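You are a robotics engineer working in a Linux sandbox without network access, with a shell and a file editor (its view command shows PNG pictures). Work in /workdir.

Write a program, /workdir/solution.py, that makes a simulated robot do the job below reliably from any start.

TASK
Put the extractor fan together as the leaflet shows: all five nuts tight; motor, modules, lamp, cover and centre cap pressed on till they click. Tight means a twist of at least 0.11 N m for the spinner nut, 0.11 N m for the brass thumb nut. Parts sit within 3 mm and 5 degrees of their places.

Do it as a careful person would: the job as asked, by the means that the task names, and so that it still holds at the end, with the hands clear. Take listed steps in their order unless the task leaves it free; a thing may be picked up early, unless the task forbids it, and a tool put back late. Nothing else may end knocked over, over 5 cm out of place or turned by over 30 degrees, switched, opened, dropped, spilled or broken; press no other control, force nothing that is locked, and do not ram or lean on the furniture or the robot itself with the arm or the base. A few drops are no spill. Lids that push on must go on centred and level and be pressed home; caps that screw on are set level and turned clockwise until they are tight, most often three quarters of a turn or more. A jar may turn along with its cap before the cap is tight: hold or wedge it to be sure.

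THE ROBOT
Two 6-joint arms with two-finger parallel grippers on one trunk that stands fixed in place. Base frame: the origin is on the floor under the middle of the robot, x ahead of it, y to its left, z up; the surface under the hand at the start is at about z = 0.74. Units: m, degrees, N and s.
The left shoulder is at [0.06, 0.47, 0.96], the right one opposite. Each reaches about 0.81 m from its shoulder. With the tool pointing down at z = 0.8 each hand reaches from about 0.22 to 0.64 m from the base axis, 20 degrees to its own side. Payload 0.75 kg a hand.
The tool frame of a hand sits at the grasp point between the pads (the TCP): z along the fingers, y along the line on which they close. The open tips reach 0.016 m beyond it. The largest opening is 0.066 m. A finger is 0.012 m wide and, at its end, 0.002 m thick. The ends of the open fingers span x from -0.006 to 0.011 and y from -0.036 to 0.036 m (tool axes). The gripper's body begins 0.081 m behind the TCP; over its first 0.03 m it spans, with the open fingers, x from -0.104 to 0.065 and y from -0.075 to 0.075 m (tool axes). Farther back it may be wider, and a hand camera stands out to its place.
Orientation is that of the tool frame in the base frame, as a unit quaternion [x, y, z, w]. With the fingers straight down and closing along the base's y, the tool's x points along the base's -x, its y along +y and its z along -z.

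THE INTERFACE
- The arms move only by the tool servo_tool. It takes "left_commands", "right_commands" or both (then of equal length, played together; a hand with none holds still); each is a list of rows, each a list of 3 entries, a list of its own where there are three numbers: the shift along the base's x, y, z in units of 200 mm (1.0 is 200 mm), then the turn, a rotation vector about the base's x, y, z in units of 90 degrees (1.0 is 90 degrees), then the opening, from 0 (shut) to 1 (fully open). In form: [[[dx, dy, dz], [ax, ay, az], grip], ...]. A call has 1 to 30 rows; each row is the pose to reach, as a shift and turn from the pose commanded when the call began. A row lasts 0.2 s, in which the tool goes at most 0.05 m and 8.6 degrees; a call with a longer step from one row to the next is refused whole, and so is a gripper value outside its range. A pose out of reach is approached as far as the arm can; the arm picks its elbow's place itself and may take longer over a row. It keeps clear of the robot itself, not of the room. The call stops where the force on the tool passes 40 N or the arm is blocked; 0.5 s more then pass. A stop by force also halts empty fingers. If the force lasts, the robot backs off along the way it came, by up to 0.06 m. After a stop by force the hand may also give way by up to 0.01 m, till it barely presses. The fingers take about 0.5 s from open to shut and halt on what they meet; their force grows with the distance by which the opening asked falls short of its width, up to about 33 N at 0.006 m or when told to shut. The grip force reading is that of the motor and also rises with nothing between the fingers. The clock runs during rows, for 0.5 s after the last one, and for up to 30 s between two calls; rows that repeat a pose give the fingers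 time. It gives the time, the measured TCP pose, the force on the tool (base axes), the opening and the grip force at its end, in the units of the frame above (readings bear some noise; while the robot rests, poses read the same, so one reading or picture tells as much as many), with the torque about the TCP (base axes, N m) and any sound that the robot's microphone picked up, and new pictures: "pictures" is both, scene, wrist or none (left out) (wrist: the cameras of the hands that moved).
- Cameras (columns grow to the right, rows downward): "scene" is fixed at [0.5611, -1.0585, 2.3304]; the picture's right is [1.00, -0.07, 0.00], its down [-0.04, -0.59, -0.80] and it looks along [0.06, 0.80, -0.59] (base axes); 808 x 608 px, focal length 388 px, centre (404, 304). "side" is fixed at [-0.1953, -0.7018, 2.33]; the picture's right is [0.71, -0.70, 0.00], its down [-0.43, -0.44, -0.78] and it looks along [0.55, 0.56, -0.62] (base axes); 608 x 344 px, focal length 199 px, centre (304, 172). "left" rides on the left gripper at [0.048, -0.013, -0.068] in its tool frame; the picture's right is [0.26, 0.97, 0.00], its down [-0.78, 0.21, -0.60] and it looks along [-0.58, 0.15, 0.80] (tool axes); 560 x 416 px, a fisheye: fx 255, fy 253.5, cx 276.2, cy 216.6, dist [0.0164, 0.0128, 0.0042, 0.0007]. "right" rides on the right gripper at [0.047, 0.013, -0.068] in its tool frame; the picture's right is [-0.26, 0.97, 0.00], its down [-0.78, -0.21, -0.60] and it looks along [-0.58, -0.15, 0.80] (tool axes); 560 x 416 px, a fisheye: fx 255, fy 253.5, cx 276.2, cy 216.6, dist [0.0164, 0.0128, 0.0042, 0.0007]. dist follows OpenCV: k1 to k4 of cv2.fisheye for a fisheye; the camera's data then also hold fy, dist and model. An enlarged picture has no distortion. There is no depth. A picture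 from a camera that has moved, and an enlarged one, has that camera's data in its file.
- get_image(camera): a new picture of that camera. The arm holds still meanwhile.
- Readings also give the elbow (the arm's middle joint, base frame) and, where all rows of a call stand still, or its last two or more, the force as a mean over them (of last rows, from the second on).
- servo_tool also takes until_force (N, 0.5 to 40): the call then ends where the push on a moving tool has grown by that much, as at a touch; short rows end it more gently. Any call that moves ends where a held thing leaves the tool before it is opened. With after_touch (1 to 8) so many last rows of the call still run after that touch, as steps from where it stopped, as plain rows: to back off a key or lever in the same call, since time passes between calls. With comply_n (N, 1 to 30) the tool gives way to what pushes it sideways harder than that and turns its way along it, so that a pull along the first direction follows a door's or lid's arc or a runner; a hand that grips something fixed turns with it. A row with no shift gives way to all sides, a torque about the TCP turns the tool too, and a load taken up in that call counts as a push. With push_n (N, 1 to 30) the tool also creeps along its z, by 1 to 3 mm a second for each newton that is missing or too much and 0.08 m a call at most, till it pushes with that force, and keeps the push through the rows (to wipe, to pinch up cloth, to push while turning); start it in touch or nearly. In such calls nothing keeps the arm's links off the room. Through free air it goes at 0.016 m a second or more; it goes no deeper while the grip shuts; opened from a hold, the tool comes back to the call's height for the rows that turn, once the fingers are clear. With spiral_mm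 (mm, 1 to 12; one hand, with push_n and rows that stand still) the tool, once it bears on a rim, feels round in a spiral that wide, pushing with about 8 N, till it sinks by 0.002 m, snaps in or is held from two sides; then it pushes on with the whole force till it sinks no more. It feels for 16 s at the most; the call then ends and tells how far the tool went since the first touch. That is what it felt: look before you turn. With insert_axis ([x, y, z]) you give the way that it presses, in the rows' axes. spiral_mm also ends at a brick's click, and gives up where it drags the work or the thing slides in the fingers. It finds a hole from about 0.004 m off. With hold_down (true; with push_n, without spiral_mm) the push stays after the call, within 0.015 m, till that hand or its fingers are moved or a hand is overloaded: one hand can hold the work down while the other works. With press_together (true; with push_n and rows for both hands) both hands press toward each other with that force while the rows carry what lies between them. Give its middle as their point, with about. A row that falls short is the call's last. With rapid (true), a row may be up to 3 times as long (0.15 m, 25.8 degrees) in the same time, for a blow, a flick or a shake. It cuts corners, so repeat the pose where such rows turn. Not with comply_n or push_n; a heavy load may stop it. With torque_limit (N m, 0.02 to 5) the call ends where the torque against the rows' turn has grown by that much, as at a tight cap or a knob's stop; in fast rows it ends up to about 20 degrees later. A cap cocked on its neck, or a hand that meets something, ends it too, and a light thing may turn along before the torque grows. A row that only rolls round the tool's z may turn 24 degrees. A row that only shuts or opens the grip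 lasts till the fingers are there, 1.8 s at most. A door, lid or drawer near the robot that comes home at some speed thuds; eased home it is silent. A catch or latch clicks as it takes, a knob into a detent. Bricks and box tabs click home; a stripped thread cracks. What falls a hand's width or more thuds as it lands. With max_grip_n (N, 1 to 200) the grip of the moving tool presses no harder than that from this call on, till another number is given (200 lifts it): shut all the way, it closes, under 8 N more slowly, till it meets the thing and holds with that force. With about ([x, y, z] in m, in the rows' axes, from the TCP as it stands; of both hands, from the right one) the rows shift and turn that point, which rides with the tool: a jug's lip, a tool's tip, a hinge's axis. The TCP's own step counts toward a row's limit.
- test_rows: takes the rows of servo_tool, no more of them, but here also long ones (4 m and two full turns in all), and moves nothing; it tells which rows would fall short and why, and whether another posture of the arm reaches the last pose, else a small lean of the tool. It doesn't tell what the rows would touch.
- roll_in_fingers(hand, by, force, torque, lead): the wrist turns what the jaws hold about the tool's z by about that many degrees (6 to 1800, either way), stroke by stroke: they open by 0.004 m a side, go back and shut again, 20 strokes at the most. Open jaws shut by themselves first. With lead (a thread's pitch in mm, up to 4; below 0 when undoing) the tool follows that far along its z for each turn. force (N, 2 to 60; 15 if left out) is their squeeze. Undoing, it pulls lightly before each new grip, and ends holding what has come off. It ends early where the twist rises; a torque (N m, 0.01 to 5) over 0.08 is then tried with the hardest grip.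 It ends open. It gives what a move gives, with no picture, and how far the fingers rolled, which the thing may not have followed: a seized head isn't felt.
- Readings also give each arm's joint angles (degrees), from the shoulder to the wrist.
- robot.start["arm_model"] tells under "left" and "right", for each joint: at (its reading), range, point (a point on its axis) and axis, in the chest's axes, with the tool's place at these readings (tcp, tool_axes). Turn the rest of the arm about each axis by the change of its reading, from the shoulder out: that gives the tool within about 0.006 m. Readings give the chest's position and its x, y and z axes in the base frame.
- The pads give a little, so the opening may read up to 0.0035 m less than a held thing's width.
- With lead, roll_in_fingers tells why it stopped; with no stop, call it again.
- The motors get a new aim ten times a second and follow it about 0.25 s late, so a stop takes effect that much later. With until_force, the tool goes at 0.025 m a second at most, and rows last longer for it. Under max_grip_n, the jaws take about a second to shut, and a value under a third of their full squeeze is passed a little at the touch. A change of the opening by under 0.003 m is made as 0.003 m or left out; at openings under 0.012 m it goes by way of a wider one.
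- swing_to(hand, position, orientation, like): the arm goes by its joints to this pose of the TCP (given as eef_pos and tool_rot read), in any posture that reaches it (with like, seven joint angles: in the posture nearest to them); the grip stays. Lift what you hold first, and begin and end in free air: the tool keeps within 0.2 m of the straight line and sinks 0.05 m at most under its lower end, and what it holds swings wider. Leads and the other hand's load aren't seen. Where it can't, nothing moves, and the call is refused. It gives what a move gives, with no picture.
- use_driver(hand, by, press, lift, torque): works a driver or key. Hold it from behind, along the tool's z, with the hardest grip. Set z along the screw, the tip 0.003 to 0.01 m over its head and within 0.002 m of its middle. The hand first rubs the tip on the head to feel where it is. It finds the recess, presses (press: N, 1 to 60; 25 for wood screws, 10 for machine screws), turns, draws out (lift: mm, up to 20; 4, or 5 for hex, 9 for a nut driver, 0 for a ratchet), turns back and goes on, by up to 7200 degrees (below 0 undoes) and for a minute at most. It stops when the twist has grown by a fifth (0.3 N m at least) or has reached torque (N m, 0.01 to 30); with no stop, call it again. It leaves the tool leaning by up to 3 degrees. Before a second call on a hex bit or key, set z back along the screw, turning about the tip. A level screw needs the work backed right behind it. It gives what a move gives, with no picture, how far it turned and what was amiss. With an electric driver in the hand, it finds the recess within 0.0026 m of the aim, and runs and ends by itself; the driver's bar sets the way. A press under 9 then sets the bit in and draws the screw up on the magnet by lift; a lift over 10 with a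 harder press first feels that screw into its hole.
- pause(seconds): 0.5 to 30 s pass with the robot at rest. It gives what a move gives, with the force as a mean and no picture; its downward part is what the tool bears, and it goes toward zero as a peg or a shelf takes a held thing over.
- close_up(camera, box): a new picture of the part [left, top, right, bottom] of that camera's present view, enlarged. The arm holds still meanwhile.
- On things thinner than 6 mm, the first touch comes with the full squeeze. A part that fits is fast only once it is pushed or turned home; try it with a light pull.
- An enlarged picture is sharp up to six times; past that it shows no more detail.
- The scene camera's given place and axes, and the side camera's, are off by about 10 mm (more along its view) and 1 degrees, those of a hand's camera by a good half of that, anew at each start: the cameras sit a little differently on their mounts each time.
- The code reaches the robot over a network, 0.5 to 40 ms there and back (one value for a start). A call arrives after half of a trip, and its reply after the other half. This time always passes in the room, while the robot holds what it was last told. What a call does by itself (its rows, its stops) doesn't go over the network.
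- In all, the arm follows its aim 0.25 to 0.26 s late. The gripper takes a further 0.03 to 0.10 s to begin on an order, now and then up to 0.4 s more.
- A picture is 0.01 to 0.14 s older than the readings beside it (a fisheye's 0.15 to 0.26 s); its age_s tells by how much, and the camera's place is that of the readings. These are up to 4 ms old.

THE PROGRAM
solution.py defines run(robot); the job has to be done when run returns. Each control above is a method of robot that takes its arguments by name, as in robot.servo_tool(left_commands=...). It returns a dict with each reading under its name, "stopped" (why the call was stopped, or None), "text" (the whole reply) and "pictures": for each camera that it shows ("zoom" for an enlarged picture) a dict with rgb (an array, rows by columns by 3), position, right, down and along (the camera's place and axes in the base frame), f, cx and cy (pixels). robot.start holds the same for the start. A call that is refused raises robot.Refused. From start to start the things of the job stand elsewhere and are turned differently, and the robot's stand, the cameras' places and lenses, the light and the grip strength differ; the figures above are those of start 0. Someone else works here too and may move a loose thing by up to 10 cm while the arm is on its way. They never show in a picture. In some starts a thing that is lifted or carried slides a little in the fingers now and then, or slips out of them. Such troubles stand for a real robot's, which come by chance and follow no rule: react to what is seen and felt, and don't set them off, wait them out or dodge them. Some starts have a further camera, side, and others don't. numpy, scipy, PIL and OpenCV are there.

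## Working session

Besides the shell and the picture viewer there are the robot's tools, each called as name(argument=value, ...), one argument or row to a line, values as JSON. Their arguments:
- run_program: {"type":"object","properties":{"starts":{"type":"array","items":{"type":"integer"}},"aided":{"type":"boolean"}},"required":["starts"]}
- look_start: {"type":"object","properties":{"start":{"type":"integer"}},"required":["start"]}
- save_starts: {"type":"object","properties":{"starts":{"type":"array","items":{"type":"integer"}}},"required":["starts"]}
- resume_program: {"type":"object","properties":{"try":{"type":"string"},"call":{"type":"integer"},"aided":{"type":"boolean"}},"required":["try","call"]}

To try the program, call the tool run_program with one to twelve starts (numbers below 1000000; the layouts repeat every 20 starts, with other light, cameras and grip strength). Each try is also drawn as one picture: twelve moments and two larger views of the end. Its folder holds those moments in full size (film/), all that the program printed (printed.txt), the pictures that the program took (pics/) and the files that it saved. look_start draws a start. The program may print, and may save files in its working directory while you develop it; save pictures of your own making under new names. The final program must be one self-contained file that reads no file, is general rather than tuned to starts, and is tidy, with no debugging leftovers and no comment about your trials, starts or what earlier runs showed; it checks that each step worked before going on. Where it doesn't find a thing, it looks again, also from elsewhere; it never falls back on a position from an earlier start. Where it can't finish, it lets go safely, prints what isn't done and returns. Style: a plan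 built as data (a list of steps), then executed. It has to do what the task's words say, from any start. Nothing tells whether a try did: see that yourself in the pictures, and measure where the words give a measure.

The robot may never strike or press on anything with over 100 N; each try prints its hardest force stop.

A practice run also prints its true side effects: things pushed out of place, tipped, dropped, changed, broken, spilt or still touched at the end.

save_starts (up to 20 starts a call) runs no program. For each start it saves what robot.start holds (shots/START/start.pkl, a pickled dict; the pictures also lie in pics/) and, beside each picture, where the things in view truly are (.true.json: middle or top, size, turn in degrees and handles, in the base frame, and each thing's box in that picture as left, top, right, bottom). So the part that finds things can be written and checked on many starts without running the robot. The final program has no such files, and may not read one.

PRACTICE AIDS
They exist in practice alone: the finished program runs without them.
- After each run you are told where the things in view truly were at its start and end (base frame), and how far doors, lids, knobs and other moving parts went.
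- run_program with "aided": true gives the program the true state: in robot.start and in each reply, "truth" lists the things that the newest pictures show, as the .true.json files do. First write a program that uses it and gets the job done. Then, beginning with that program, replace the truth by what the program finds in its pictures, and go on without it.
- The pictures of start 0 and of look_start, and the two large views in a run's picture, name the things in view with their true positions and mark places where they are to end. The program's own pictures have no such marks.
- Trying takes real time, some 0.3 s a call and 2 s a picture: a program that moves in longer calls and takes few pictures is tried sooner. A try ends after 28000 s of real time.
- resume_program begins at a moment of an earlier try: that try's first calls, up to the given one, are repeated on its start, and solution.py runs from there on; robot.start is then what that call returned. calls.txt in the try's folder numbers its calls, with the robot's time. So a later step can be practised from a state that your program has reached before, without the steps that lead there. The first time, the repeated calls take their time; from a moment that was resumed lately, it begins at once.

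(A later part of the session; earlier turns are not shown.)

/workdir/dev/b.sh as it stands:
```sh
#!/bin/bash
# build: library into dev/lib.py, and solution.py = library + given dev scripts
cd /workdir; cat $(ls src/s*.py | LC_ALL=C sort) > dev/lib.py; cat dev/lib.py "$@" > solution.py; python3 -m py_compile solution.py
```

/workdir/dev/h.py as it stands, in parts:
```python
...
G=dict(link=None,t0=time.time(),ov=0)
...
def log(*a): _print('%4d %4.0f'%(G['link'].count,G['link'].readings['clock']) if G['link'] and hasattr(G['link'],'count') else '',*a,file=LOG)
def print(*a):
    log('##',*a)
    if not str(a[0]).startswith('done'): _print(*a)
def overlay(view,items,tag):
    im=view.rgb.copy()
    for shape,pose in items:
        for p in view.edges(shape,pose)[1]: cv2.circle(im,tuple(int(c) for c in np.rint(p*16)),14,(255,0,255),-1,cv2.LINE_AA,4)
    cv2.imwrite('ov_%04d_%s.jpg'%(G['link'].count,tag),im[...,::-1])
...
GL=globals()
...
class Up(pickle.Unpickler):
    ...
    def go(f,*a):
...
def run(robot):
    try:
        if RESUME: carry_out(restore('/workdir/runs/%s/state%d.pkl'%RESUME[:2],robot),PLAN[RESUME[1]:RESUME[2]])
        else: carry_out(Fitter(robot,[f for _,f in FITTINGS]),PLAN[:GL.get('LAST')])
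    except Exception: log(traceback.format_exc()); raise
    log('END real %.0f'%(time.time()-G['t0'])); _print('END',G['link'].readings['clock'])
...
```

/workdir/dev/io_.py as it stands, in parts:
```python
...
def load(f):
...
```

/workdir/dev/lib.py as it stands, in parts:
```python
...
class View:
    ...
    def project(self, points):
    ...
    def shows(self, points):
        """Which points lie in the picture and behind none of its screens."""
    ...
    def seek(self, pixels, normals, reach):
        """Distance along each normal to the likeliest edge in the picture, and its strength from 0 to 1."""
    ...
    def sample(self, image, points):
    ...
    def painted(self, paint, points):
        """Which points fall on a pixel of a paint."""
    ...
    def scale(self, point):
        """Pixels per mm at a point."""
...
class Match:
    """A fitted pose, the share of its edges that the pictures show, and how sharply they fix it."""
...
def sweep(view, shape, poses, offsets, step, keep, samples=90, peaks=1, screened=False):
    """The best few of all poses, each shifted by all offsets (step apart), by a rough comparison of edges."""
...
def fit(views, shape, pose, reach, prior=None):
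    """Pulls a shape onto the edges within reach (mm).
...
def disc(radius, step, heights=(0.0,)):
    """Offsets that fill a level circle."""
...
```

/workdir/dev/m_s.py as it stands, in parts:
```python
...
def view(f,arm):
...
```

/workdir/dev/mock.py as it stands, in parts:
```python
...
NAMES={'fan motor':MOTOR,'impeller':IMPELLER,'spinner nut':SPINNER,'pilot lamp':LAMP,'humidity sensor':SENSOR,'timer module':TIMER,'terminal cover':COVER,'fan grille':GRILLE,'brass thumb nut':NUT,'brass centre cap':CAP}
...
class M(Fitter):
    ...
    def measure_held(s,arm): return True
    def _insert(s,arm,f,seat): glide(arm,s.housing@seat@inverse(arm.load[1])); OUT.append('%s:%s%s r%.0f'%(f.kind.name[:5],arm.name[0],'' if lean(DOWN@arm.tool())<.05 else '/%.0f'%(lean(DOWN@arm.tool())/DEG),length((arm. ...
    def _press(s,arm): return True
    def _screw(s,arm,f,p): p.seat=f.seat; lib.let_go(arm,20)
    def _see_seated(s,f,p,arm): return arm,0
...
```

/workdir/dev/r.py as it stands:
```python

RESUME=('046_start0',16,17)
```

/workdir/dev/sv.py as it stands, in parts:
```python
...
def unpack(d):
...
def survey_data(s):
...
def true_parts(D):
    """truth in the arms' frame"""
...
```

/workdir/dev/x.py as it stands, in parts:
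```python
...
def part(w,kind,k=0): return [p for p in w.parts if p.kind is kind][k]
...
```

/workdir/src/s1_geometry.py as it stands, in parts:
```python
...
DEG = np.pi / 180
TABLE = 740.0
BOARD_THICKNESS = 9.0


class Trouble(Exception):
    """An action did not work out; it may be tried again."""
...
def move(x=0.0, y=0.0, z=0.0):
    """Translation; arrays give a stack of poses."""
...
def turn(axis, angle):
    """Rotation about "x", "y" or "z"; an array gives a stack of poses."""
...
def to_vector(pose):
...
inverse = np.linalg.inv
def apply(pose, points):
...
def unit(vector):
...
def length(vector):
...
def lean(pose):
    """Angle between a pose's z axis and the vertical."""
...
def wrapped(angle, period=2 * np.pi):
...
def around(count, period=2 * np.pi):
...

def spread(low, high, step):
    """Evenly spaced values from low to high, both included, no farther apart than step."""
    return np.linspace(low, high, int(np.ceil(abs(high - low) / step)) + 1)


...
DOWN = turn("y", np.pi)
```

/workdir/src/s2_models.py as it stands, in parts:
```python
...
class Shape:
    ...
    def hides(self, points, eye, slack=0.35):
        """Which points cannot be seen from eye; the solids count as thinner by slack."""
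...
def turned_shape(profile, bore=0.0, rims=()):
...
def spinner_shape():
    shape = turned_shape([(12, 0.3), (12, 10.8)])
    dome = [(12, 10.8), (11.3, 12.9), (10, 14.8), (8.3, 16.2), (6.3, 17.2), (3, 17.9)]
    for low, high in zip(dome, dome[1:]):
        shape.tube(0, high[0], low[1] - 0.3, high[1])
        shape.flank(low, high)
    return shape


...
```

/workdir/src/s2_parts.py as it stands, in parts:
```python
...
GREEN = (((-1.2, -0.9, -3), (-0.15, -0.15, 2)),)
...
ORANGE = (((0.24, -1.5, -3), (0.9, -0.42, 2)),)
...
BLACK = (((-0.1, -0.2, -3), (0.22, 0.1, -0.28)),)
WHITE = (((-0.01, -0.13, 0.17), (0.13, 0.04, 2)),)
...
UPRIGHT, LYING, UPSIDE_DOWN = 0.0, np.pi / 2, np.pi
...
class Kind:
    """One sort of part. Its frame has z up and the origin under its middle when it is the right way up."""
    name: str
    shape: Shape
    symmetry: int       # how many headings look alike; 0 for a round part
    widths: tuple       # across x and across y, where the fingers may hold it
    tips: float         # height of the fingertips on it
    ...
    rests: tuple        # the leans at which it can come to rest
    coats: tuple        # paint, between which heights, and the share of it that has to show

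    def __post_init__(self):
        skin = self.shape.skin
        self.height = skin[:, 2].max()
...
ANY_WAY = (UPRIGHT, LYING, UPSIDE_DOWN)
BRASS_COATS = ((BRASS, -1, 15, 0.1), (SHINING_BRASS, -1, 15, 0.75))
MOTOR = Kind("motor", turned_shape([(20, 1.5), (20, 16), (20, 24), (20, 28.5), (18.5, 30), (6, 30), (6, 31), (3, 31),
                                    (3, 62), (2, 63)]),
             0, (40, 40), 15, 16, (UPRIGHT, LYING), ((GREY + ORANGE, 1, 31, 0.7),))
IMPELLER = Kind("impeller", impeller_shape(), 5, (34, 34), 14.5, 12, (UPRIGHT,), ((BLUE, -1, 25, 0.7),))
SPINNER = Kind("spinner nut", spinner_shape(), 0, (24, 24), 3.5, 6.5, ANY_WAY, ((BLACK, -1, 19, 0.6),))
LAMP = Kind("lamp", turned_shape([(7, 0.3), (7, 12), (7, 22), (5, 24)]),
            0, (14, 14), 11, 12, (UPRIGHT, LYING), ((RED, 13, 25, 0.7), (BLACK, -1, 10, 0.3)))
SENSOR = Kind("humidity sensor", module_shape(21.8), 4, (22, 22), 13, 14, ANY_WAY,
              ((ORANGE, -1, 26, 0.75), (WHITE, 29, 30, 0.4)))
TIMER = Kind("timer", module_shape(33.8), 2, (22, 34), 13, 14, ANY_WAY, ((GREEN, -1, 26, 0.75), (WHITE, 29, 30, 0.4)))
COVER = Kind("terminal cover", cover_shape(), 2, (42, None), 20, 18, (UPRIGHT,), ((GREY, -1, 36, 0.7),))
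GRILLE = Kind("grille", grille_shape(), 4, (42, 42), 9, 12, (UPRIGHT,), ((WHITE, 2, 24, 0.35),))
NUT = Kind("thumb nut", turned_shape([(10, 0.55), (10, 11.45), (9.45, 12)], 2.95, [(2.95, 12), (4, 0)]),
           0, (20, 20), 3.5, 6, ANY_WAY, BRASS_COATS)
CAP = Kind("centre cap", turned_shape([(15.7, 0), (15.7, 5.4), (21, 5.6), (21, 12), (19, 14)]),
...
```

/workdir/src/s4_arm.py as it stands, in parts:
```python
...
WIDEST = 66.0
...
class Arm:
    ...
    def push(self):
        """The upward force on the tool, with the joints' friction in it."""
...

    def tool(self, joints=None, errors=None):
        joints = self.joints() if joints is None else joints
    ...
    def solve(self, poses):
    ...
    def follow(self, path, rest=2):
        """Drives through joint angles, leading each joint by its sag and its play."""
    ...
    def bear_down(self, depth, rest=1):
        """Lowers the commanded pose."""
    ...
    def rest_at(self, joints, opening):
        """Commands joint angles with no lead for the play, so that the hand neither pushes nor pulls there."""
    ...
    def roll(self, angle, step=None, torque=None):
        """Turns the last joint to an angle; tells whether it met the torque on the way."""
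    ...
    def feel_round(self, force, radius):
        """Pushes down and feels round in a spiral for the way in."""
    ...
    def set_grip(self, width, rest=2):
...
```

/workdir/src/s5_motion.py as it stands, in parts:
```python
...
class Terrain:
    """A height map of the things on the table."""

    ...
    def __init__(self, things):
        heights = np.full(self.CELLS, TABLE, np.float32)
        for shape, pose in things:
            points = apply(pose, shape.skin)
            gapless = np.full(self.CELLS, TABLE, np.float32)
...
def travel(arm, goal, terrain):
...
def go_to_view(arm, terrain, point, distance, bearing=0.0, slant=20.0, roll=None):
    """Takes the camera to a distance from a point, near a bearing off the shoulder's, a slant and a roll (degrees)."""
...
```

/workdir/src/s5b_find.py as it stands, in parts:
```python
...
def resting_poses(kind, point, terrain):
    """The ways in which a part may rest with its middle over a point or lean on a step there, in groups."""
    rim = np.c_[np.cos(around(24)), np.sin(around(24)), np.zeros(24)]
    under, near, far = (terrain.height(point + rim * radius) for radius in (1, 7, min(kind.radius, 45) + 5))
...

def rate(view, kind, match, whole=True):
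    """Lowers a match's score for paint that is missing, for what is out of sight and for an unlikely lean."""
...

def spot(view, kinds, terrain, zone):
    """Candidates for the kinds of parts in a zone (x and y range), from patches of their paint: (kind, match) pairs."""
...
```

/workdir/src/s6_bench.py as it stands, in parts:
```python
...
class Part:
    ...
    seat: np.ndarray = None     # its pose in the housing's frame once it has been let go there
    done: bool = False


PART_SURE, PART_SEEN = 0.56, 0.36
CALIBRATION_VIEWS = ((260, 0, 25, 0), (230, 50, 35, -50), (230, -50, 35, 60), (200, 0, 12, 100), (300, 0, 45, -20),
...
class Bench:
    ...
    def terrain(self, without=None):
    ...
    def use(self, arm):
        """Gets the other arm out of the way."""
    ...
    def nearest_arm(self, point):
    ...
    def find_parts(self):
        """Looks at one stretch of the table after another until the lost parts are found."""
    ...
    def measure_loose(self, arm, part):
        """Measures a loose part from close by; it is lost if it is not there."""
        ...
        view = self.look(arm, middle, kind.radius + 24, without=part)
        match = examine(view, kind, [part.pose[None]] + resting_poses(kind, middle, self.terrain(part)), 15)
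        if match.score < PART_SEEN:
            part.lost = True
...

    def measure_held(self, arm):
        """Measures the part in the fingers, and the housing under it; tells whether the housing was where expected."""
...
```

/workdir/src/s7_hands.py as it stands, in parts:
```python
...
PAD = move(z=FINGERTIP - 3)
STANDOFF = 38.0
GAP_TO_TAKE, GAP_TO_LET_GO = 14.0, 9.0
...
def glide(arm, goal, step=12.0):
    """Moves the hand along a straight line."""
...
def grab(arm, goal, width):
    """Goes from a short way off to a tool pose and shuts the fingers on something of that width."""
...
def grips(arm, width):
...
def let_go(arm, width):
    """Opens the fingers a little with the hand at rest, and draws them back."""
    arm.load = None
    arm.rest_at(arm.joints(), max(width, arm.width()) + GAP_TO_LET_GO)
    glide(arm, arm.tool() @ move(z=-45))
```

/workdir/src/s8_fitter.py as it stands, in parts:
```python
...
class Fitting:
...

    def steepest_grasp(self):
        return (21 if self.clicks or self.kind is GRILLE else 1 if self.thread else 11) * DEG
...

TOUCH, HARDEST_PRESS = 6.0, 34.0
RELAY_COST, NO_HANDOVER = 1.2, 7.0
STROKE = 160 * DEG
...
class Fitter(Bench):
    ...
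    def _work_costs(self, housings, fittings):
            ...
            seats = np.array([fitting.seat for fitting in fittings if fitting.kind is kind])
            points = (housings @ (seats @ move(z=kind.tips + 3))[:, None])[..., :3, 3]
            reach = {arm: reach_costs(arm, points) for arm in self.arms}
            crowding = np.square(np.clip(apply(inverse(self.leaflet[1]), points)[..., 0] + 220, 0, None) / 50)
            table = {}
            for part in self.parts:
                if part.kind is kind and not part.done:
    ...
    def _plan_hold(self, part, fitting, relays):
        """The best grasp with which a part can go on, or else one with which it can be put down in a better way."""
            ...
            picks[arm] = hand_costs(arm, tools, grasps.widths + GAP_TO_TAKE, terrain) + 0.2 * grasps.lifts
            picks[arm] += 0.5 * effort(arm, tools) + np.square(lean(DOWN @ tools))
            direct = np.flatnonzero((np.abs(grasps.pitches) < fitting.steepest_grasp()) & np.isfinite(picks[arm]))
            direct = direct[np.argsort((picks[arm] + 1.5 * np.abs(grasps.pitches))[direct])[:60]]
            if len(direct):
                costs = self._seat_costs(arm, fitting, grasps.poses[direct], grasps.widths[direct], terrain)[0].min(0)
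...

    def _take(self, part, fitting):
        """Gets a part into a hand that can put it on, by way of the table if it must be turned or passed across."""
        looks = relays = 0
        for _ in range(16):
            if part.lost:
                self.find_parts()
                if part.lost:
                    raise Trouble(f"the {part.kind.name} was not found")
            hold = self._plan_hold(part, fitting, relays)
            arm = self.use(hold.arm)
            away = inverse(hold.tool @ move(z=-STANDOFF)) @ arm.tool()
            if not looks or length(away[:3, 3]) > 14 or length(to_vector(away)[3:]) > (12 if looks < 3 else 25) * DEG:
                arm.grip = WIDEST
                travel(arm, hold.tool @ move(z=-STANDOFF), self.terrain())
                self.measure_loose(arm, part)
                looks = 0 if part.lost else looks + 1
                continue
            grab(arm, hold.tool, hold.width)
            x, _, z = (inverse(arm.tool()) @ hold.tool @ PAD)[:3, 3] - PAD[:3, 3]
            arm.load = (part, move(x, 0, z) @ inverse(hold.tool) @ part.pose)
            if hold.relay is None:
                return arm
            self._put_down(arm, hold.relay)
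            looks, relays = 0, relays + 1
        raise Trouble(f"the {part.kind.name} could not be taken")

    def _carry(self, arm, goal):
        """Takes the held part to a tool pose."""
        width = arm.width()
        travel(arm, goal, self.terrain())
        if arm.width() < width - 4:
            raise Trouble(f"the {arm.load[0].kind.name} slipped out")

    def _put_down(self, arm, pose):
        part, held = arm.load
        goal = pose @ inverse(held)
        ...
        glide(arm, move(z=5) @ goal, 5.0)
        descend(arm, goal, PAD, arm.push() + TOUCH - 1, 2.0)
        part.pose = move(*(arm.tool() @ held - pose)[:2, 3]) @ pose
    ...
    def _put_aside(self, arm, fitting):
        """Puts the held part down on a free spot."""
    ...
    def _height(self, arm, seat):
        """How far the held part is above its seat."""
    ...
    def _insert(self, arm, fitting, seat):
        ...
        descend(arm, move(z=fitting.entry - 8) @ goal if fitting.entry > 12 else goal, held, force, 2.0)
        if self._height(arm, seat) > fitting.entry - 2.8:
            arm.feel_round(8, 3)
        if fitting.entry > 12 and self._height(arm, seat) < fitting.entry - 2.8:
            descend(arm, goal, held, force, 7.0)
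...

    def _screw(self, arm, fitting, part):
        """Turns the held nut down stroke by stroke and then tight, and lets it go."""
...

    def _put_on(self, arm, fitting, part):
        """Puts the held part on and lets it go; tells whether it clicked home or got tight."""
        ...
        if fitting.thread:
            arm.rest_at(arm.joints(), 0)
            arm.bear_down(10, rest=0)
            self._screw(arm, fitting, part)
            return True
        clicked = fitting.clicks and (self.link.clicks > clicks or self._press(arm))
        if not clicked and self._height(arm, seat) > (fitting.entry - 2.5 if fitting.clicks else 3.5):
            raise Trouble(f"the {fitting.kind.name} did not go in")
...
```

View /workdir/pics/a.png

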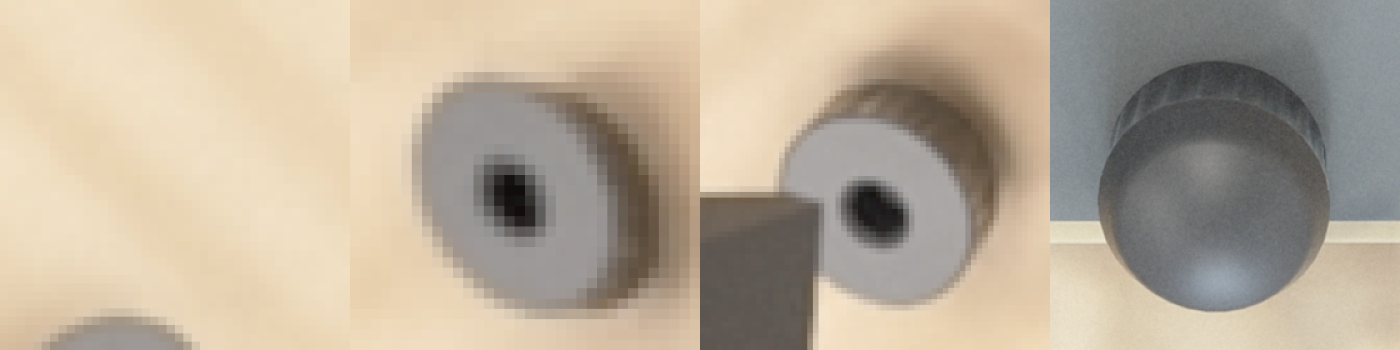

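```bash
cd /workdir; cat > dev/ed.py <<'E'
def sub(p,a,b,n=1):
    p='/workdir/'+(p if '/' in p else 'src/'+p); s=open(p).read()
    assert s.count(a)>=1,('missing',p,a[:60])
    assert n==0 or s.count(a)==n,('count',s.count(a),p,a[:60])
    open(p,'w').write(s.replace(a,b))
def cut(p,a,b,new):
    p='/workdir/'+(p if '/' in p else 'src/'+p); s=open(p).read(); i=s.index(a); j=s.index(b,i+1) if b else len(s)
    open(p,'w').write(s[:i]+new+s[j:])
E
cd dev; python3 - <<'E'
from ed import *
# deck
sub('s5_motion.py','''        heights = np.full(self.CELLS, TABLE, np.float32)
''','''        heights = np.full(self.CELLS, TABLE, np.float32)
        heights[:int((DECK_FRONT - self.CORNER[0]) / self.CELL)] = DECK_TOP
''')
sub('s5_motion.py','"""A height map of the things on the table."""','"""A height map of the things on the table and of the robot\'s own deck."""')
sub('s1_geometry.py','BOARD_THICKNESS = 9.0\n','BOARD_THICKNESS = 9.0\nDECK_FRONT, DECK_TOP = 178.0, 830.0\n')
# marks
sub('s2_parts.py','''that has to show
''','''that has to show
    mark: tuple = None  # a ring that only one end has: radius, height, and how far off the radius may be
''')
sub('s2_parts.py','((BLACK, -1, 19, 0.6),))','((BLACK, -1, 19, 0.6),), (4, 0, 1.2))')
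sub('s2_parts.py','((ORANGE, -1, 26, 0.75), (WHITE, 29, 30, 0.4)))','((ORANGE, -1, 26, 0.75), (WHITE, 29, 30, 0.4)), (5, 29.6, 0.9))')
sub('s2_parts.py','14, ANY_WAY, ((GREEN, -1, 26, 0.75), (WHITE, 29, 30, 0.4)))','14, ANY_WAY,\n             ((GREEN, -1, 26, 0.75), (WHITE, 29, 30, 0.4)), (5, 29.6, 0.9))')
sub('s2_parts.py','''[(10, 0.55), (10, 11.45), (9.45, 12)], 2.95, [(2.95, 12), (4, 0)]),
           0, (20, 20), 3.5, 6, ANY_WAY, BRASS_COATS)''','''[(9.45, 0), (10, 0.55), (10, 11.45), (9.45, 12)], 2.95, [(2.95, 12), (4, 0)]),
           0, (20, 20), 4, 6, ANY_WAY, BRASS_COATS, (4, 0, 0.35))''')
sub('s2_models.py','turned_shape([(12, 0.3), (12, 10.8)])','turned_shape([(12, 0.3), (12, 10.8)], rims=[(4, 0)])')
sub('s2_parts.py','''[..., :3, 3]
''','''[..., :3, 3]

    def flipped(self, pose):
        return pose @ move(z=2 * self.waist) @ turn("x", np.pi)
''')
sub('s2_parts.py','3.5, 6.5, ANY_WAY','3.5, 6, ANY_WAY')
cut('s5b_find.py','def rate(','def spot(','''def mark_evidence(view, kind, pose):
    """From 1 where the ring on a part's end shows, to -1 where it should but does not; 0 where one cannot tell."""
    radius, z, tolerance = kind.mark
    centre = pose @ move(z=z)
    facing = unit((inverse(centre) @ view.pose)[:3, 3])[2] * np.sign(z - kind.waist)
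    rays = np.c_[np.cos(around(32)), np.sin(around(32)), np.zeros(32)]
    inner, ring, outer = (view.project(apply(centre, rays * (radius + k * tolerance))) for k in (-1, 0, 1))
    normals = unit(np.roll(ring, 1, 0) - np.roll(ring, -1, 0))[:, ::-1] * [1, -1]
    reach = np.abs(((outer - inner) * normals).sum(1)) / 2
    shown = view.shows(apply(centre, rays * radius))
    if facing < 0.3 or reach.mean() < 0.9 or shown.mean() < 0.6:
        return 0.0
    offset, strength = view.seek(ring, normals, 1.3 * reach.max())
    support = (np.sqrt(strength) * (np.abs(offset) < reach + 0.3))[shown].mean()
    return np.clip((support - 0.25) / 0.13, -1, 1) * min(1, (facing - 0.3) / 0.2)


def rate(view, kind, match, whole=True):
    """Weighs a match's score by the part's paint and mark, by what is out of sight and by how likely its lean is."""
    eye = (inverse(match.pose) @ view.pose)[:3, 3]
    score = match.score * (1.0 if lean(match.pose) < 50 * DEG else 0.93)
    if kind.mark:
        score *= 1 + 0.3 * mark_evidence(view, kind, match.pose)
    for index, (points, (paint, _, _, needed)) in enumerate(zip(kind.patches, kind.coats)):
        facing = points[~kind.shape.hides(points, eye)]
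        facing = apply(match.pose, facing * [0.9, 0.9, 1])
        shown = facing[view.shows(facing)]
        if index == 0 and whole:
            score *= np.sqrt(len(shown) / max(len(facing), 1))
        if len(shown) > 0.1 * len(points):
            score *= 0.2 + 0.8 * min(1, view.painted(paint, shown).mean() / needed)
    return Match(match.pose, score, match.information)


def examine(view, kind, groups, radius, expected=None):
    """The best match of a part within radius of the poses; each group of them gets its chance.

    With an expected pose the best match is shaken and turned over, and the end that was up is taken as the likelier.
    """
    def fitted(pose, reach):
        return rate(view, kind, fit([view], kind.shape, pose, reach, (pose, [25, 25, 2, 0.06, 0.06, 1], move(*kind.middle(pose)))))

    def worth(match):
        return match.score * (1.12 if expected is not None and match.pose[:3, 2] @ expected[:3, 2] > 0 else 1)

    step = np.clip(kind.radius / 8, 1.3, 3.0)
    found = []
    for poses in groups:
        found += sweep(view, kind.shape, poses, disc(radius, step), step, 3, 70, 2 if len(poses) < 3 else 1, screened=True)
    found += [kind.flipped(pose) for pose in found if abs(lean(pose) - LYING) < 0.1]
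    best = max((fitted(pose, 1.5 * step) for pose in found), key=worth)
    if expected is not None:
        best = max([best] + [fitted(move(*offset) @ best.pose, step) for offset in np.r_[np.eye(3), -np.eye(3)] * step], key=worth)
        if UPSIDE_DOWN in kind.rests:
            best = max(best, fitted(kind.flipped(best.pose), 1.0), key=worth)
    return best


''')
sub('s6_bench.py','''self.terrain(part)), 15)
        if match.score < PART_SEEN:''','''self.terrain(part)), 15, part.pose)
        if match.score < PART_THERE:''')
sub('s6_bench.py','PART_SURE, PART_SEEN = 0.56, 0.36','PART_SURE, PART_SEEN, PART_THERE = 0.56, 0.36, 0.3')
sub('s6_bench.py','''    def measure_held(''','''    def view_end(self, part):
        """Looks at a lying part from its nearer end, to tell which end is its top."""
        middle = part.kind.middle(part.pose)
        arm = self.use(self.nearest_arm(middle))
        bearing = np.arctan2(*part.pose[1::-1, 2]) - np.arctan2(*(arm.shoulder[:3, 3] - middle)[1::-1])
        arm.grip = WIDEST
        go_to_view(arm, self.terrain(), middle, 135, wrapped(bearing, np.pi) / DEG, 50)
        self.measure_loose(arm, part)

    def measure_held(''')
sub('s6_bench.py','    done: bool = False\n','    done: bool = False\n    mishaps: tuple = ()         # tool poses from which taking it has failed\n')
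# force baseline
sub('s4_arm.py','''    def tool(self,''','''    def touch_force(self):
        """The reading that will tell of a touch from below, judged while the hand is still free."""
        return np.clip(self.push(), 3.5, 8.0) + 6.0

    def tool(self,''')
sub('s8_fitter.py','arm.push() + TOUCH - 1','arm.touch_force() - 1')
sub('s8_fitter.py','arm.push() + TOUCH','arm.touch_force()',0)
sub('s8_fitter.py','TOUCH, HARDEST_PRESS = 6.0, 34.0','HARDEST_PRESS = 34.0')
sub('s8_fitter.py','''np.square(lean(DOWN @ tools))
''','''np.square(lean(DOWN @ tools))
            for mishap in part.mishaps:
                picks[arm] += 2 * np.exp(-np.square(length(to_vector(inverse(mishap) @ tools) / ([40] * 3 + [0.6] * 3))))
''')
cut('s8_fitter.py','    def _take(','    def _carry(','''    def _take(self, part, fitting):
        """Gets a part into a hand that can put it on, by way of the table if it must be turned or passed across."""
        looks, relays, end_known = 0, 0, False
        for _ in range(18):
            if part.lost:
                self.find_parts()
                looks, end_known = 0, False
                if part.lost:
                    raise Trouble(f"the {part.kind.name} was not found")
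            if part.kind.mark and abs(lean(part.pose) - LYING) < 35 * DEG and not end_known:
                self.view_end(part)
                end_known = True
                continue
            hold = self._plan_hold(part, fitting, relays)
            arm = self.use(hold.arm)
            away = inverse(hold.tool @ move(z=-STANDOFF)) @ arm.tool()
            try:
                if not looks or length(away[:3, 3]) > 14 or length(to_vector(away)[3:]) > (12 if looks < 3 else 25) * DEG:
                    arm.grip, looks = WIDEST, looks + 1
                    travel(arm, hold.tool @ move(z=-STANDOFF), self.terrain())
                    self.measure_loose(arm, part)
                    continue
                grab(arm, hold.tool, hold.width)
            except Trouble:
                part.mishaps += (hold.tool,)
                raise
            x, _, z = (inverse(arm.tool()) @ hold.tool @ PAD)[:3, 3] - PAD[:3, 3]
            arm.load = (part, move(x, 0, z) @ inverse(hold.tool) @ part.pose)
            if hold.relay is None:
                return arm
            self._put_down(arm, hold.relay)
            looks, relays, end_known = 0, relays + 1, True
        raise Trouble(f"the {part.kind.name} could not be taken")

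''')
sub('s8_fitter.py','''        if self._height(arm, seat) > fitting.entry - 2.8:
            arm.feel_round(8, 3)
        if fitting.entry > 12 and self._height(arm, seat) < fitting.entry - 2.8:''','''        if self._height(arm, seat) > fitting.inside():
            arm.feel_round(8, 3)
        if fitting.entry > 12 and self._height(arm, seat) < fitting.inside():''')
sub('s8_fitter.py','''    def steepest_grasp(self):''','''    def inside(self):
        """The height above the seat below which the part has surely found its way in."""
        return self.thread.span + 1.6 if self.thread else self.entry - 2.8

    def steepest_grasp(self):''')
sub('s8_fitter.py','(fitting.entry - 2.5 if fitting.clicks else 3.5)','(fitting.inside() if fitting.clicks else 3.5)')
cut('s8_fitter.py','    def _screw(','    def _put_on(','''    def _screw(self, arm, fitting, part, height):
        """Turns the gripped nut down from a height, stroke by stroke and then tight, and lets it go.

        The hand bears down in each stroke, which keeps the housing from turning along.
        """
        thread, width, squeezed = fitting.thread, fitting.kind.widths[0], arm.width()
        seated = self.housing @ fitting.seat @ move(z=fitting.kind.tips + 3) @ DOWN @ inverse(PAD)

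        def regrip(height, push):
            joints = np.r_[arm.solve(move(z=height) @ seated)[:5], arm.aim[5]]
            arm.rest_at(joints, arm.grip)
            arm.load, part.seat = None, fitting.seat
            arm.set_grip(squeezed + GAP_TO_LET_GO, rest=0)
            if abs((arm.tool() - seated)[2, 3] - height) > 2.5:
                arm.follow([joints], rest=1)
                arm.rest_at(joints, arm.grip)
            arm.roll(-STROKE)
            arm.set_grip(squeezed - 6, rest=1)
            if not grips(arm, width):
                raise Trouble(f"the {fitting.kind.name} was not there to be gripped again")
            arm.bear_down(push, rest=0)

        arm.rest_at(arm.joints(), 0)
        arm.bear_down(10, rest=0)
        for stroke in range(1, int(height / thread.pitch) + 7):
            snug = arm.roll(STROKE, torque=0.08)
            if arm.load and self._height(arm, fitting.seat) > fitting.inside():
                if snug or stroke > 2:
                    raise Trouble(f"the {fitting.kind.name} did not take the thread")
                arm.roll(-STROKE)
                continue
            regrip(0.5 if snug else max(height - thread.pitch * stroke * STROKE / np.pi, 0.5), 16 if snug else 10)
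            if snug and arm.roll(-STROKE + 140 * DEG, 5 * DEG, thread.torque):
                let_go(arm, width + 2)
                return
        raise Trouble(f"the {fitting.kind.name} did not get tight")

''')
sub('s8_fitter.py','''            arm.rest_at(arm.joints(), 0)
            arm.bear_down(10, rest=0)
            self._screw(arm, fitting, part)
            return True
''','''            if self._height(arm, seat) < 1.5:
                self._put_aside(arm, fitting)
                part.pose = part.kind.flipped(part.pose)
                raise Trouble(f"the {fitting.kind.name} slid over the thread, so it is the wrong way up")
            self.housing = move(*0.7 * (arm.tool() @ arm.load[1] - self.housing @ seat)[:2, 3]) @ self.housing
            self._screw(arm, fitting, part, fitting.thread.span)
            return True
''')
sub('s8_fitter.py','''                arm.bear_down(10, rest=0)
                self._screw(arm, fitting, part)
''','''                self._screw(arm, fitting, part, max(height, 0))
''')
sub('s8_fitter.py','''        arm.rest_at(arm.joints(), 0)
        arm.bear_down(10, rest=0)
        for''','''        arm.rest_at(arm.joints(), arm.grip)
        arm.bear_down(10, rest=0)
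        for''')
sub('s7_hands.py','''    arm.rest_at(arm.joints(), max(width, arm.width()) + GAP_TO_LET_GO)
''','''    opening = max(width, arm.width()) + GAP_TO_LET_GO
    if arm.push() > 15:
        arm.rest_at(arm.joints(), arm.grip)
    arm.rest_at(arm.joints(), opening)
''')
sub('dev/mock.py','def _screw(s,arm,f,p):','def _screw(s,arm,f,p,h):')
sub('dev/mock.py',"glide(arm,s.housing@seat@inverse(arm.load[1]));","glide(arm,move(z=4*bool(f.thread))@s.housing@seat@inverse(arm.load[1]));")
sub('dev/h.py','''    if not str(a[0]).startswith('done'): _print(*a)
''','''    if not str(a[0]).startswith('done'):
        _print(*a); G['tr']=G.get('tr',0)+1
        if G['tr']>GL.get('PATIENCE',5): raise Abort
class Abort(Exception): pass
''')
sub('dev/h.py',"    except Exception: log(","    except Abort: log('ABORT'); _print('ABORT')\n    except Exception: log(")
E
cd ..; echo "
DETAIL=True" > dev/r.py; dev/b.sh dev/r.py dev/h.py; cd dev; cat > d6.py <<'E'
from sv import *
import re
KN={k.name:k for k in NAMES.values()}
for run in sys.argv[1:] if 'sys' in dir() else __import__('sys').argv[1:]:
    for l in open('/workdir/runs/%s/log.txt'%run):
        m=re.match(r' *(\d+) +\d+ +loose (.*?) ([\d.]+) \(other.*?\[(.*?)\] L(\d+) h(-?\d+)',l)
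        if not m: continue
        k=KN[m[2]]
        if not k.mark and k is not MOTOR: continue
        v=unpack(pickle.load(open('/workdir/runs/%s/v_%04d.pkl'%(run,int(m[1])),'rb')))
        pose=move(*map(float,m[4].split()))@turn('z',int(m[6])*DEG)@turn('x',int(m[5])*DEG)
        T=Terrain([]); T.heights[:]=749 if pose[2,3]>746 and int(m[5])<50 else 740
        t0=time.time(); b=examine(v,k,[pose[None]]+resting_poses(k,k.middle(pose),T),15,pose)
        ev=[mark_evidence(v,k,p) for p in(b.pose,k.flipped(b.pose))] if k.mark else []
        print(run,m[1],k.name,m[3],'-> %.2f'%b.score,b.pose[:3,3],'axis',b.pose[:3,2],np.array(ev),'%.1fs'%(time.time()-t0))
E
python3 d6.py 046_start0 046_start1 047_start0
```

```text
046_start0 99 motor 0.52 -> 0.52 [312.4  212.65 749.21] axis [ 0. -0.  1.] [] 0.5s
046_start0 101 motor 0.61 -> 0.61 [312.58 213.28 749.18] axis [ 0. -0.  1.] [] 0.4s
046_start0 164 spinner nut 0.59 -> 0.59 [524.25 184.53 749.03] axis [0.01 0.01 1.  ] [0.   0.87] 0.2s
046_start0 252 humidity sensor 0.69 -> 0.90 [ 310.48 -424.43  749.27] axis [ 0. -0.  1.] [1. 0.] 0.3s
046_start0 276 timer 0.72 -> 0.93 [ 389.62 -195.67  749.2 ] axis [-0.01 -0.    1.  ] [1. 0.] 0.3s
046_start0 351 thumb nut 0.69 -> 0.65 [346.39 286.6  748.87] axis [ 0. -0.  1.] [ 0. -1.] 0.3s
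046_start0 412 thumb nut 0.54 -> 0.60 [459.84 169.92 748.95] axis [-0.12 -0.99 -0.  ] [0. 0.] 0.3s
046_start0 414 thumb nut 0.59 -> 0.60 [459.8  169.58 749.7 ] axis [-0.12 -0.99 -0.01] [ 0.   -0.48] 0.3s
046_start1 89 motor 0.21 -> 0.43 [307.42 208.93 749.09] axis [ 0. -0.  1.] [] 0.4s
046_start1 109 motor 0.42 -> 0.42 [307.54 208.87 749.01] axis [0. 0. 1.] [] 0.5s
046_start1 182 spinner nut 0.56 -> 0.56 [407.31 377.34 748.31] axis [-0.  0.  1.] [0.   0.71] 0.2s
046_start1 281 humidity sensor 0.69 -> 0.89 [ 484.55 -447.47  748.36] axis [-0.01 -0.01  1.  ] [1. 0.] 0.3s
046_start1 310 timer 0.68 -> 0.88 [ 381.32 -505.1   748.91] axis [-0.01 -0.02  1.  ] [1. 0.] 0.3s
046_start1 384 thumb nut 0.53 -> 0.53 [328.12 144.32 749.02] axis [-0. -0.  1.] [ 0. -1.] 0.3s
046_start1 444 thumb nut 0.56 -> 0.23 [572.12 124.32 738.45] axis [-0.01 -0.07  1.  ] [0.   0.29] 0.3s
046_start1 460 thumb nut 0.54 -> 0.53 [353.26 159.11 748.7 ] axis [-0.    0.01  1.  ] [ 0. -1.] 0.3s
046_start1 524 thumb nut 0.65 -> 0.65 [ 478.93 -522.67  748.9 ] axis [ 0. -0.  1.] [ 0.   -0.66] 0.3s
046_start1 585 thumb nut 0.68 -> 0.69 [ 307.24 -476.12  749.43] axis [ 0. -0.  1.] [ 0. -1.] 0.3s
047_start0 412 thumb nut 0.55 -> 0.56 [458.3  158.32 748.83] axis [0.13 0.99 0.  ] [0. 0.] 0.4s
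047_start0 414 thumb nut 0.56 -> 0.59 [459.51 169.68 749.66] axis [-0.12 -0.99 -0.  ] [0. 0.] 0.4s
047_start0 432 thumb nut 0.63 -> 0.79 [336.65 218.81 761.21] axis [-0.  0. -1.] [1. 0.] 0.4s
```

```bash
cd /workdir/dev; python3 - <<'E'
from ed import *
cut('s5b_find.py','def mark_evidence(','def rate(','''def mark_evidence(view, kind, pose):
    """From 1 where the ring on a part's end shows, to -1 where it should but does not; 0 where one cannot tell."""
    radius, z, tolerance = kind.mark
    centre = pose @ move(z=z)
    facing = unit((inverse(centre) @ view.pose)[:3, 3])[2] * np.sign(z - kind.waist)
    rings = [apply(centre, compass(32) * (radius + share * tolerance)) for share in (-1, 1, 3)]
    shown = view.shows(rings[1])
    if facing < 0.3 or tolerance * view.scale(centre[:3, 3]) < 1.2 or shown.mean() < 0.6:
        return 0.0
    across, beside = np.median(length(np.diff([view.sample(view.lab, ring[shown]) for ring in rings], axis=0)), axis=1)
    MK.append((across,beside,facing))
    return np.clip((across - 1.3 * beside - 2.5) / 2, -1, 1) * min(1, (facing - 0.3) / 0.2)


MK=[]
''')
sub('s1_geometry.py','def spread(','''def compass(count):
    """Level unit vectors all around."""
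    return np.c_[np.cos(around(count)), np.sin(around(count)), np.zeros(count)]


def spread(''')
sub('s5b_find.py','np.c_[np.cos(around(24)), np.sin(around(24)), np.zeros(24)]','compass(24)')
sub('s2_parts.py','(4, 0, 0.35)','(4, 0, 0.45)')
sub('s2_parts.py','(4, 0, 1.2)','(4, 0, 1.5)')
sub('dev/d6.py',"        ev=[","        MK.clear(); ev=[")
sub('dev/d6.py',"np.array(ev),","np.array(ev),np.array(MK).ravel(),")
sub('dev/d6.py',"if not k.mark and k is not MOTOR","if not k.mark")
E
cat >> d6.py <<'E'
D=survey_data(10); p=[c for k,c,t in true_parts(D) if k is SPINNER][0]
for d in D['V']:
    v=unpack(d); v.neutral=np.array([-.05,.03,4.8])
    if v.shows(p[None])[0]:
        b=fit([v],SPINNER.shape,move(p[0],p[1],758)@turn('x',np.pi),4); MK.clear(); print(b.score,mark_evidence(v,SPINNER,b.pose),MK)
E
cd ..; dev/b.sh dev/r.py dev/h.py; cd dev; python3 d6.py 046_start0 046_start1 047_start0
```

```text
046_start0 164 spinner nut 0.59 -> 0.59 [524.25 184.53 749.03] axis [0.01 0.01 1.  ] [ 0. -1.] [3.64 4.75 0.9 ] 0.3s
046_start0 252 humidity sensor 0.69 -> 0.90 [ 310.48 -424.43  749.27] axis [ 0. -0.  1.] [1. 0.] [59.7   3.88  0.97] 0.3s
046_start0 276 timer 0.72 -> 0.93 [ 389.62 -195.67  749.2 ] axis [-0.01 -0.    1.  ] [1. 0.] [46.69  3.69  0.91] 0.4s
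046_start0 351 thumb nut 0.69 -> 0.65 [346.39 286.6  748.87] axis [ 0. -0.  1.] [ 0. -1.] [1.12 1.24 0.89] 0.3s
046_start0 412 thumb nut 0.54 -> 0.60 [459.84 169.92 748.95] axis [-0.12 -0.99 -0.  ] [0. 0.] [] 0.3s
046_start0 414 thumb nut 0.59 -> 0.60 [459.8  169.58 749.7 ] axis [-0.12 -0.99 -0.01] [ 0.   -0.48] [1.28 0.98 0.4 ] 0.3s
046_start1 182 spinner nut 0.56 -> 0.56 [407.31 377.34 748.31] axis [-0.  0.  1.] [ 0. -1.] [5.55 4.08 0.92] 0.2s
046_start1 281 humidity sensor 0.69 -> 0.89 [ 484.55 -447.47  748.36] axis [-0.01 -0.01  1.  ] [1. 0.] [61.98  6.06  0.92] 0.3s
046_start1 310 timer 0.68 -> 0.88 [ 381.32 -505.1   748.91] axis [-0.01 -0.02  1.  ] [1. 0.] [50.51  3.39  0.91] 0.3s
046_start1 384 thumb nut 0.53 -> 0.53 [328.12 144.32 749.02] axis [-0. -0.  1.] [ 0. -1.] [0.9  1.34 0.93] 0.2s
046_start1 444 thumb nut 0.56 -> 0.23 [572.12 124.32 738.45] axis [-0.01 -0.07  1.  ] [ 0. -1.] [2.66 4.85 0.77] 0.3s
046_start1 460 thumb nut 0.54 -> 0.53 [353.26 159.11 748.7 ] axis [-0.    0.01  1.  ] [ 0. -1.] [1.01 1.17 0.9 ] 0.3s
046_start1 524 thumb nut 0.65 -> 0.65 [ 478.93 -522.67  748.9 ] axis [ 0. -0.  1.] [ 0. -1.] [1.24 1.11 0.91] 0.3s
046_start1 585 thumb nut 0.68 -> 0.69 [ 307.24 -476.12  749.43] axis [ 0. -0.  1.] [ 0. -1.] [0.94 0.81 0.93] 0.3s
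047_start0 412 thumb nut 0.55 -> 0.56 [458.3  158.32 748.83] axis [0.13 0.99 0.  ] [0. 0.] [] 0.3s
047_start0 414 thumb nut 0.56 -> 0.59 [459.51 169.68 749.66] axis [-0.12 -0.99 -0.  ] [0. 0.] [] 0.3s
047_start0 432 thumb nut 0.63 -> 0.79 [336.65 218.81 761.21] axis [-0.  0. -1.] [1. 0.] [55.13  2.17  0.89] 0.3s
0.2177924353037701 -1.0 [(np.float32(1.0765665), np.float32(1.3507841), np.float64(0.940311129985754))]
0.7992003357387003 1.0 [(np.float32(28.262667), np.float32(4.5243835), np.float64(0.8409231964014273))]
0.7598828981607746 1.0 [(np.float32(44.64569), np.float32(1.6610256), np.float64(0.8313919530740876))]
0.2921797076768979 0.8173984302283995 [(np.float32(12.404747), np.float32(6.2265725), np.float64(0.48062031970859276))]
```

```bash
cd /workdir/dev; python3 - <<'E'
from ed import *
sub('s5b_find.py','    MK.append((across,beside,facing))\n','')
sub('s5b_find.py','MK=[]\n','')
sub('s5b_find.py','beside - 2.5) / 2,','beside - 3) / 2.5,')
E
cd ..; dev/b.sh dev/r.py dev/h.py; cd dev; (timeout 300 python3 mock.py 0 2 3 5 6 7 8 9 10 12 > /tmp/m1.txt 2>&1 &) ; timeout 300 python3 mock.py 13 14 15 16 17 18 19 4 11 1 > /tmp/m2.txt 2>&1; sleep 5; cat /tmp/m1.txt /tmp/m2.txt | sed -E 's/ (motor|impel|spinn|lamp|humid|timer|termi|grill|thumb|centr):[lr](\/[0-9]+)? r([0-4][0-9]|5[0-5])[0-9]//g' | cut -c1-500
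```

```text
0 14s sim 259 [drag r [338.  18.] -2>-92] [relay thumb l L90>90 [432. 223.]] [relay thumb l L90>0 [367. 280.]] centr:r r561
2 23s sim 292 [drag l [371.   5.] -7>-177] motor:l r560 impel:l r560 spinn:l r560 lamp:r r564 [relay timer r L90>90 [ 322. -133.]] [relay timer r L90>0 [ 334. -160.]] grill:l r560 thumb:r r561 [relay centr r L22>0 [ 335. -140.]] centr:r r567
3 11s sim 207 [drag r [345.  16.] -74>-84] centr:r r563
5 9s sim 203 [drag r [329.  19.] -93>-93]
6 19s sim 242 [drag r [334.   8.] -56>-86] [relay humid r L90>90 [ 444. -252.]] [relay humid r L90>0 [ 497. -260.]]
7 9s sim 215 [drag r [335.  15.] 144>-86]
8 40s sim 302 [drag l [386. 122.] 26>-114] [relay spinn l L34>0 [467. 220.]] lamp:r/10 r563 humid:r/10 r570 timer:r/10 r576 termi:r r573 [relay thumb r L0>0 [265. -20.]] [relay thumb r L0>0 [265. -20.]] [relay centr r L0>0 [ 416. -140.]] [relay centr l L0>0 [496. 220.]]
9 9s sim 209 [drag l [337.  22.] -95>-85] centr:r r565
10 15s sim 274 [drag r [316. -11.] 174>-86] [relay spinn l L180>90 [406. 345.]] [relay spinn l L90>0 [383. 200.]] [relay timer r L90>0 [ 471. -280.]]
12 10s sim 203 [drag r [334.  18.] -113>-93]
13 10s sim 207 [drag r [334.  12.] -104>-84]
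14 23s sim 295 [drag r [457.   9.] 87>-51] [drag r [327.  16.] -51>-91] [relay spinn l L0>0 [360. 160.]] [relay lamp r L90>90 [ 309. -210.]] [relay lamp r L90>0 [ 375. -340.]] [relay timer r L90>0 [ 448. -240.]]
15 16s sim 215 [drag r [331. -43.] 97>-83] motor:l r581 impel:l/10 r577 spinn:l r581 grill:l/10 r578
16 15s sim 245 [drag r [321.  12.] -5>-85] [relay humid r L90>90 [ 415. -207.]] [relay humid r L90>0 [ 462. -360.]]
17 16s sim 229 [drag l [294.  59.] -101>-91] [relay thumb r L34>0 [ 416. -120.]] centr:r/10 r578
18 20s sim 264 [drag l [338.  21.] 159>-91] [relay motor l L23>0 [328. 160.]] [relay thumb r L90>90 [ 384. -200.]] [relay thumb r L90>0 [ 398. -220.]] centr:r r564
19 16s sim 216 [drag l [341.  13.] -166>-86] [relay motor l L12>0 [348. 140.]]
4 71s sim 370 [drag l [351. 185.] -15>-5] [relay spinn l L34>0 [329.  60.]] [relay lamp r L0>0 [324.  60.]] [relay humid r L0>0 [292.  20.]] [relay timer r L23>0 [297.  40.]] [relay termi r L9>0 [295.  40.]] [relay thumb r L0>0 [267.  20.]] [relay thumb r L0>0 [347.  40.]] [relay centr r L0>0 [278.  40.]]
11 15s sim 279 [drag r [325.  20.] 91>-89] [relay humid r L90>0 [ 381. -240.]] [relay thumb l L90>90 [376. 214.]] [relay thumb l L90>0 [396. 340.]]
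1 11s sim 233 [drag r [313.  22.] 32>-88] [relay thumb l L34>0 [292. 200.]]
```

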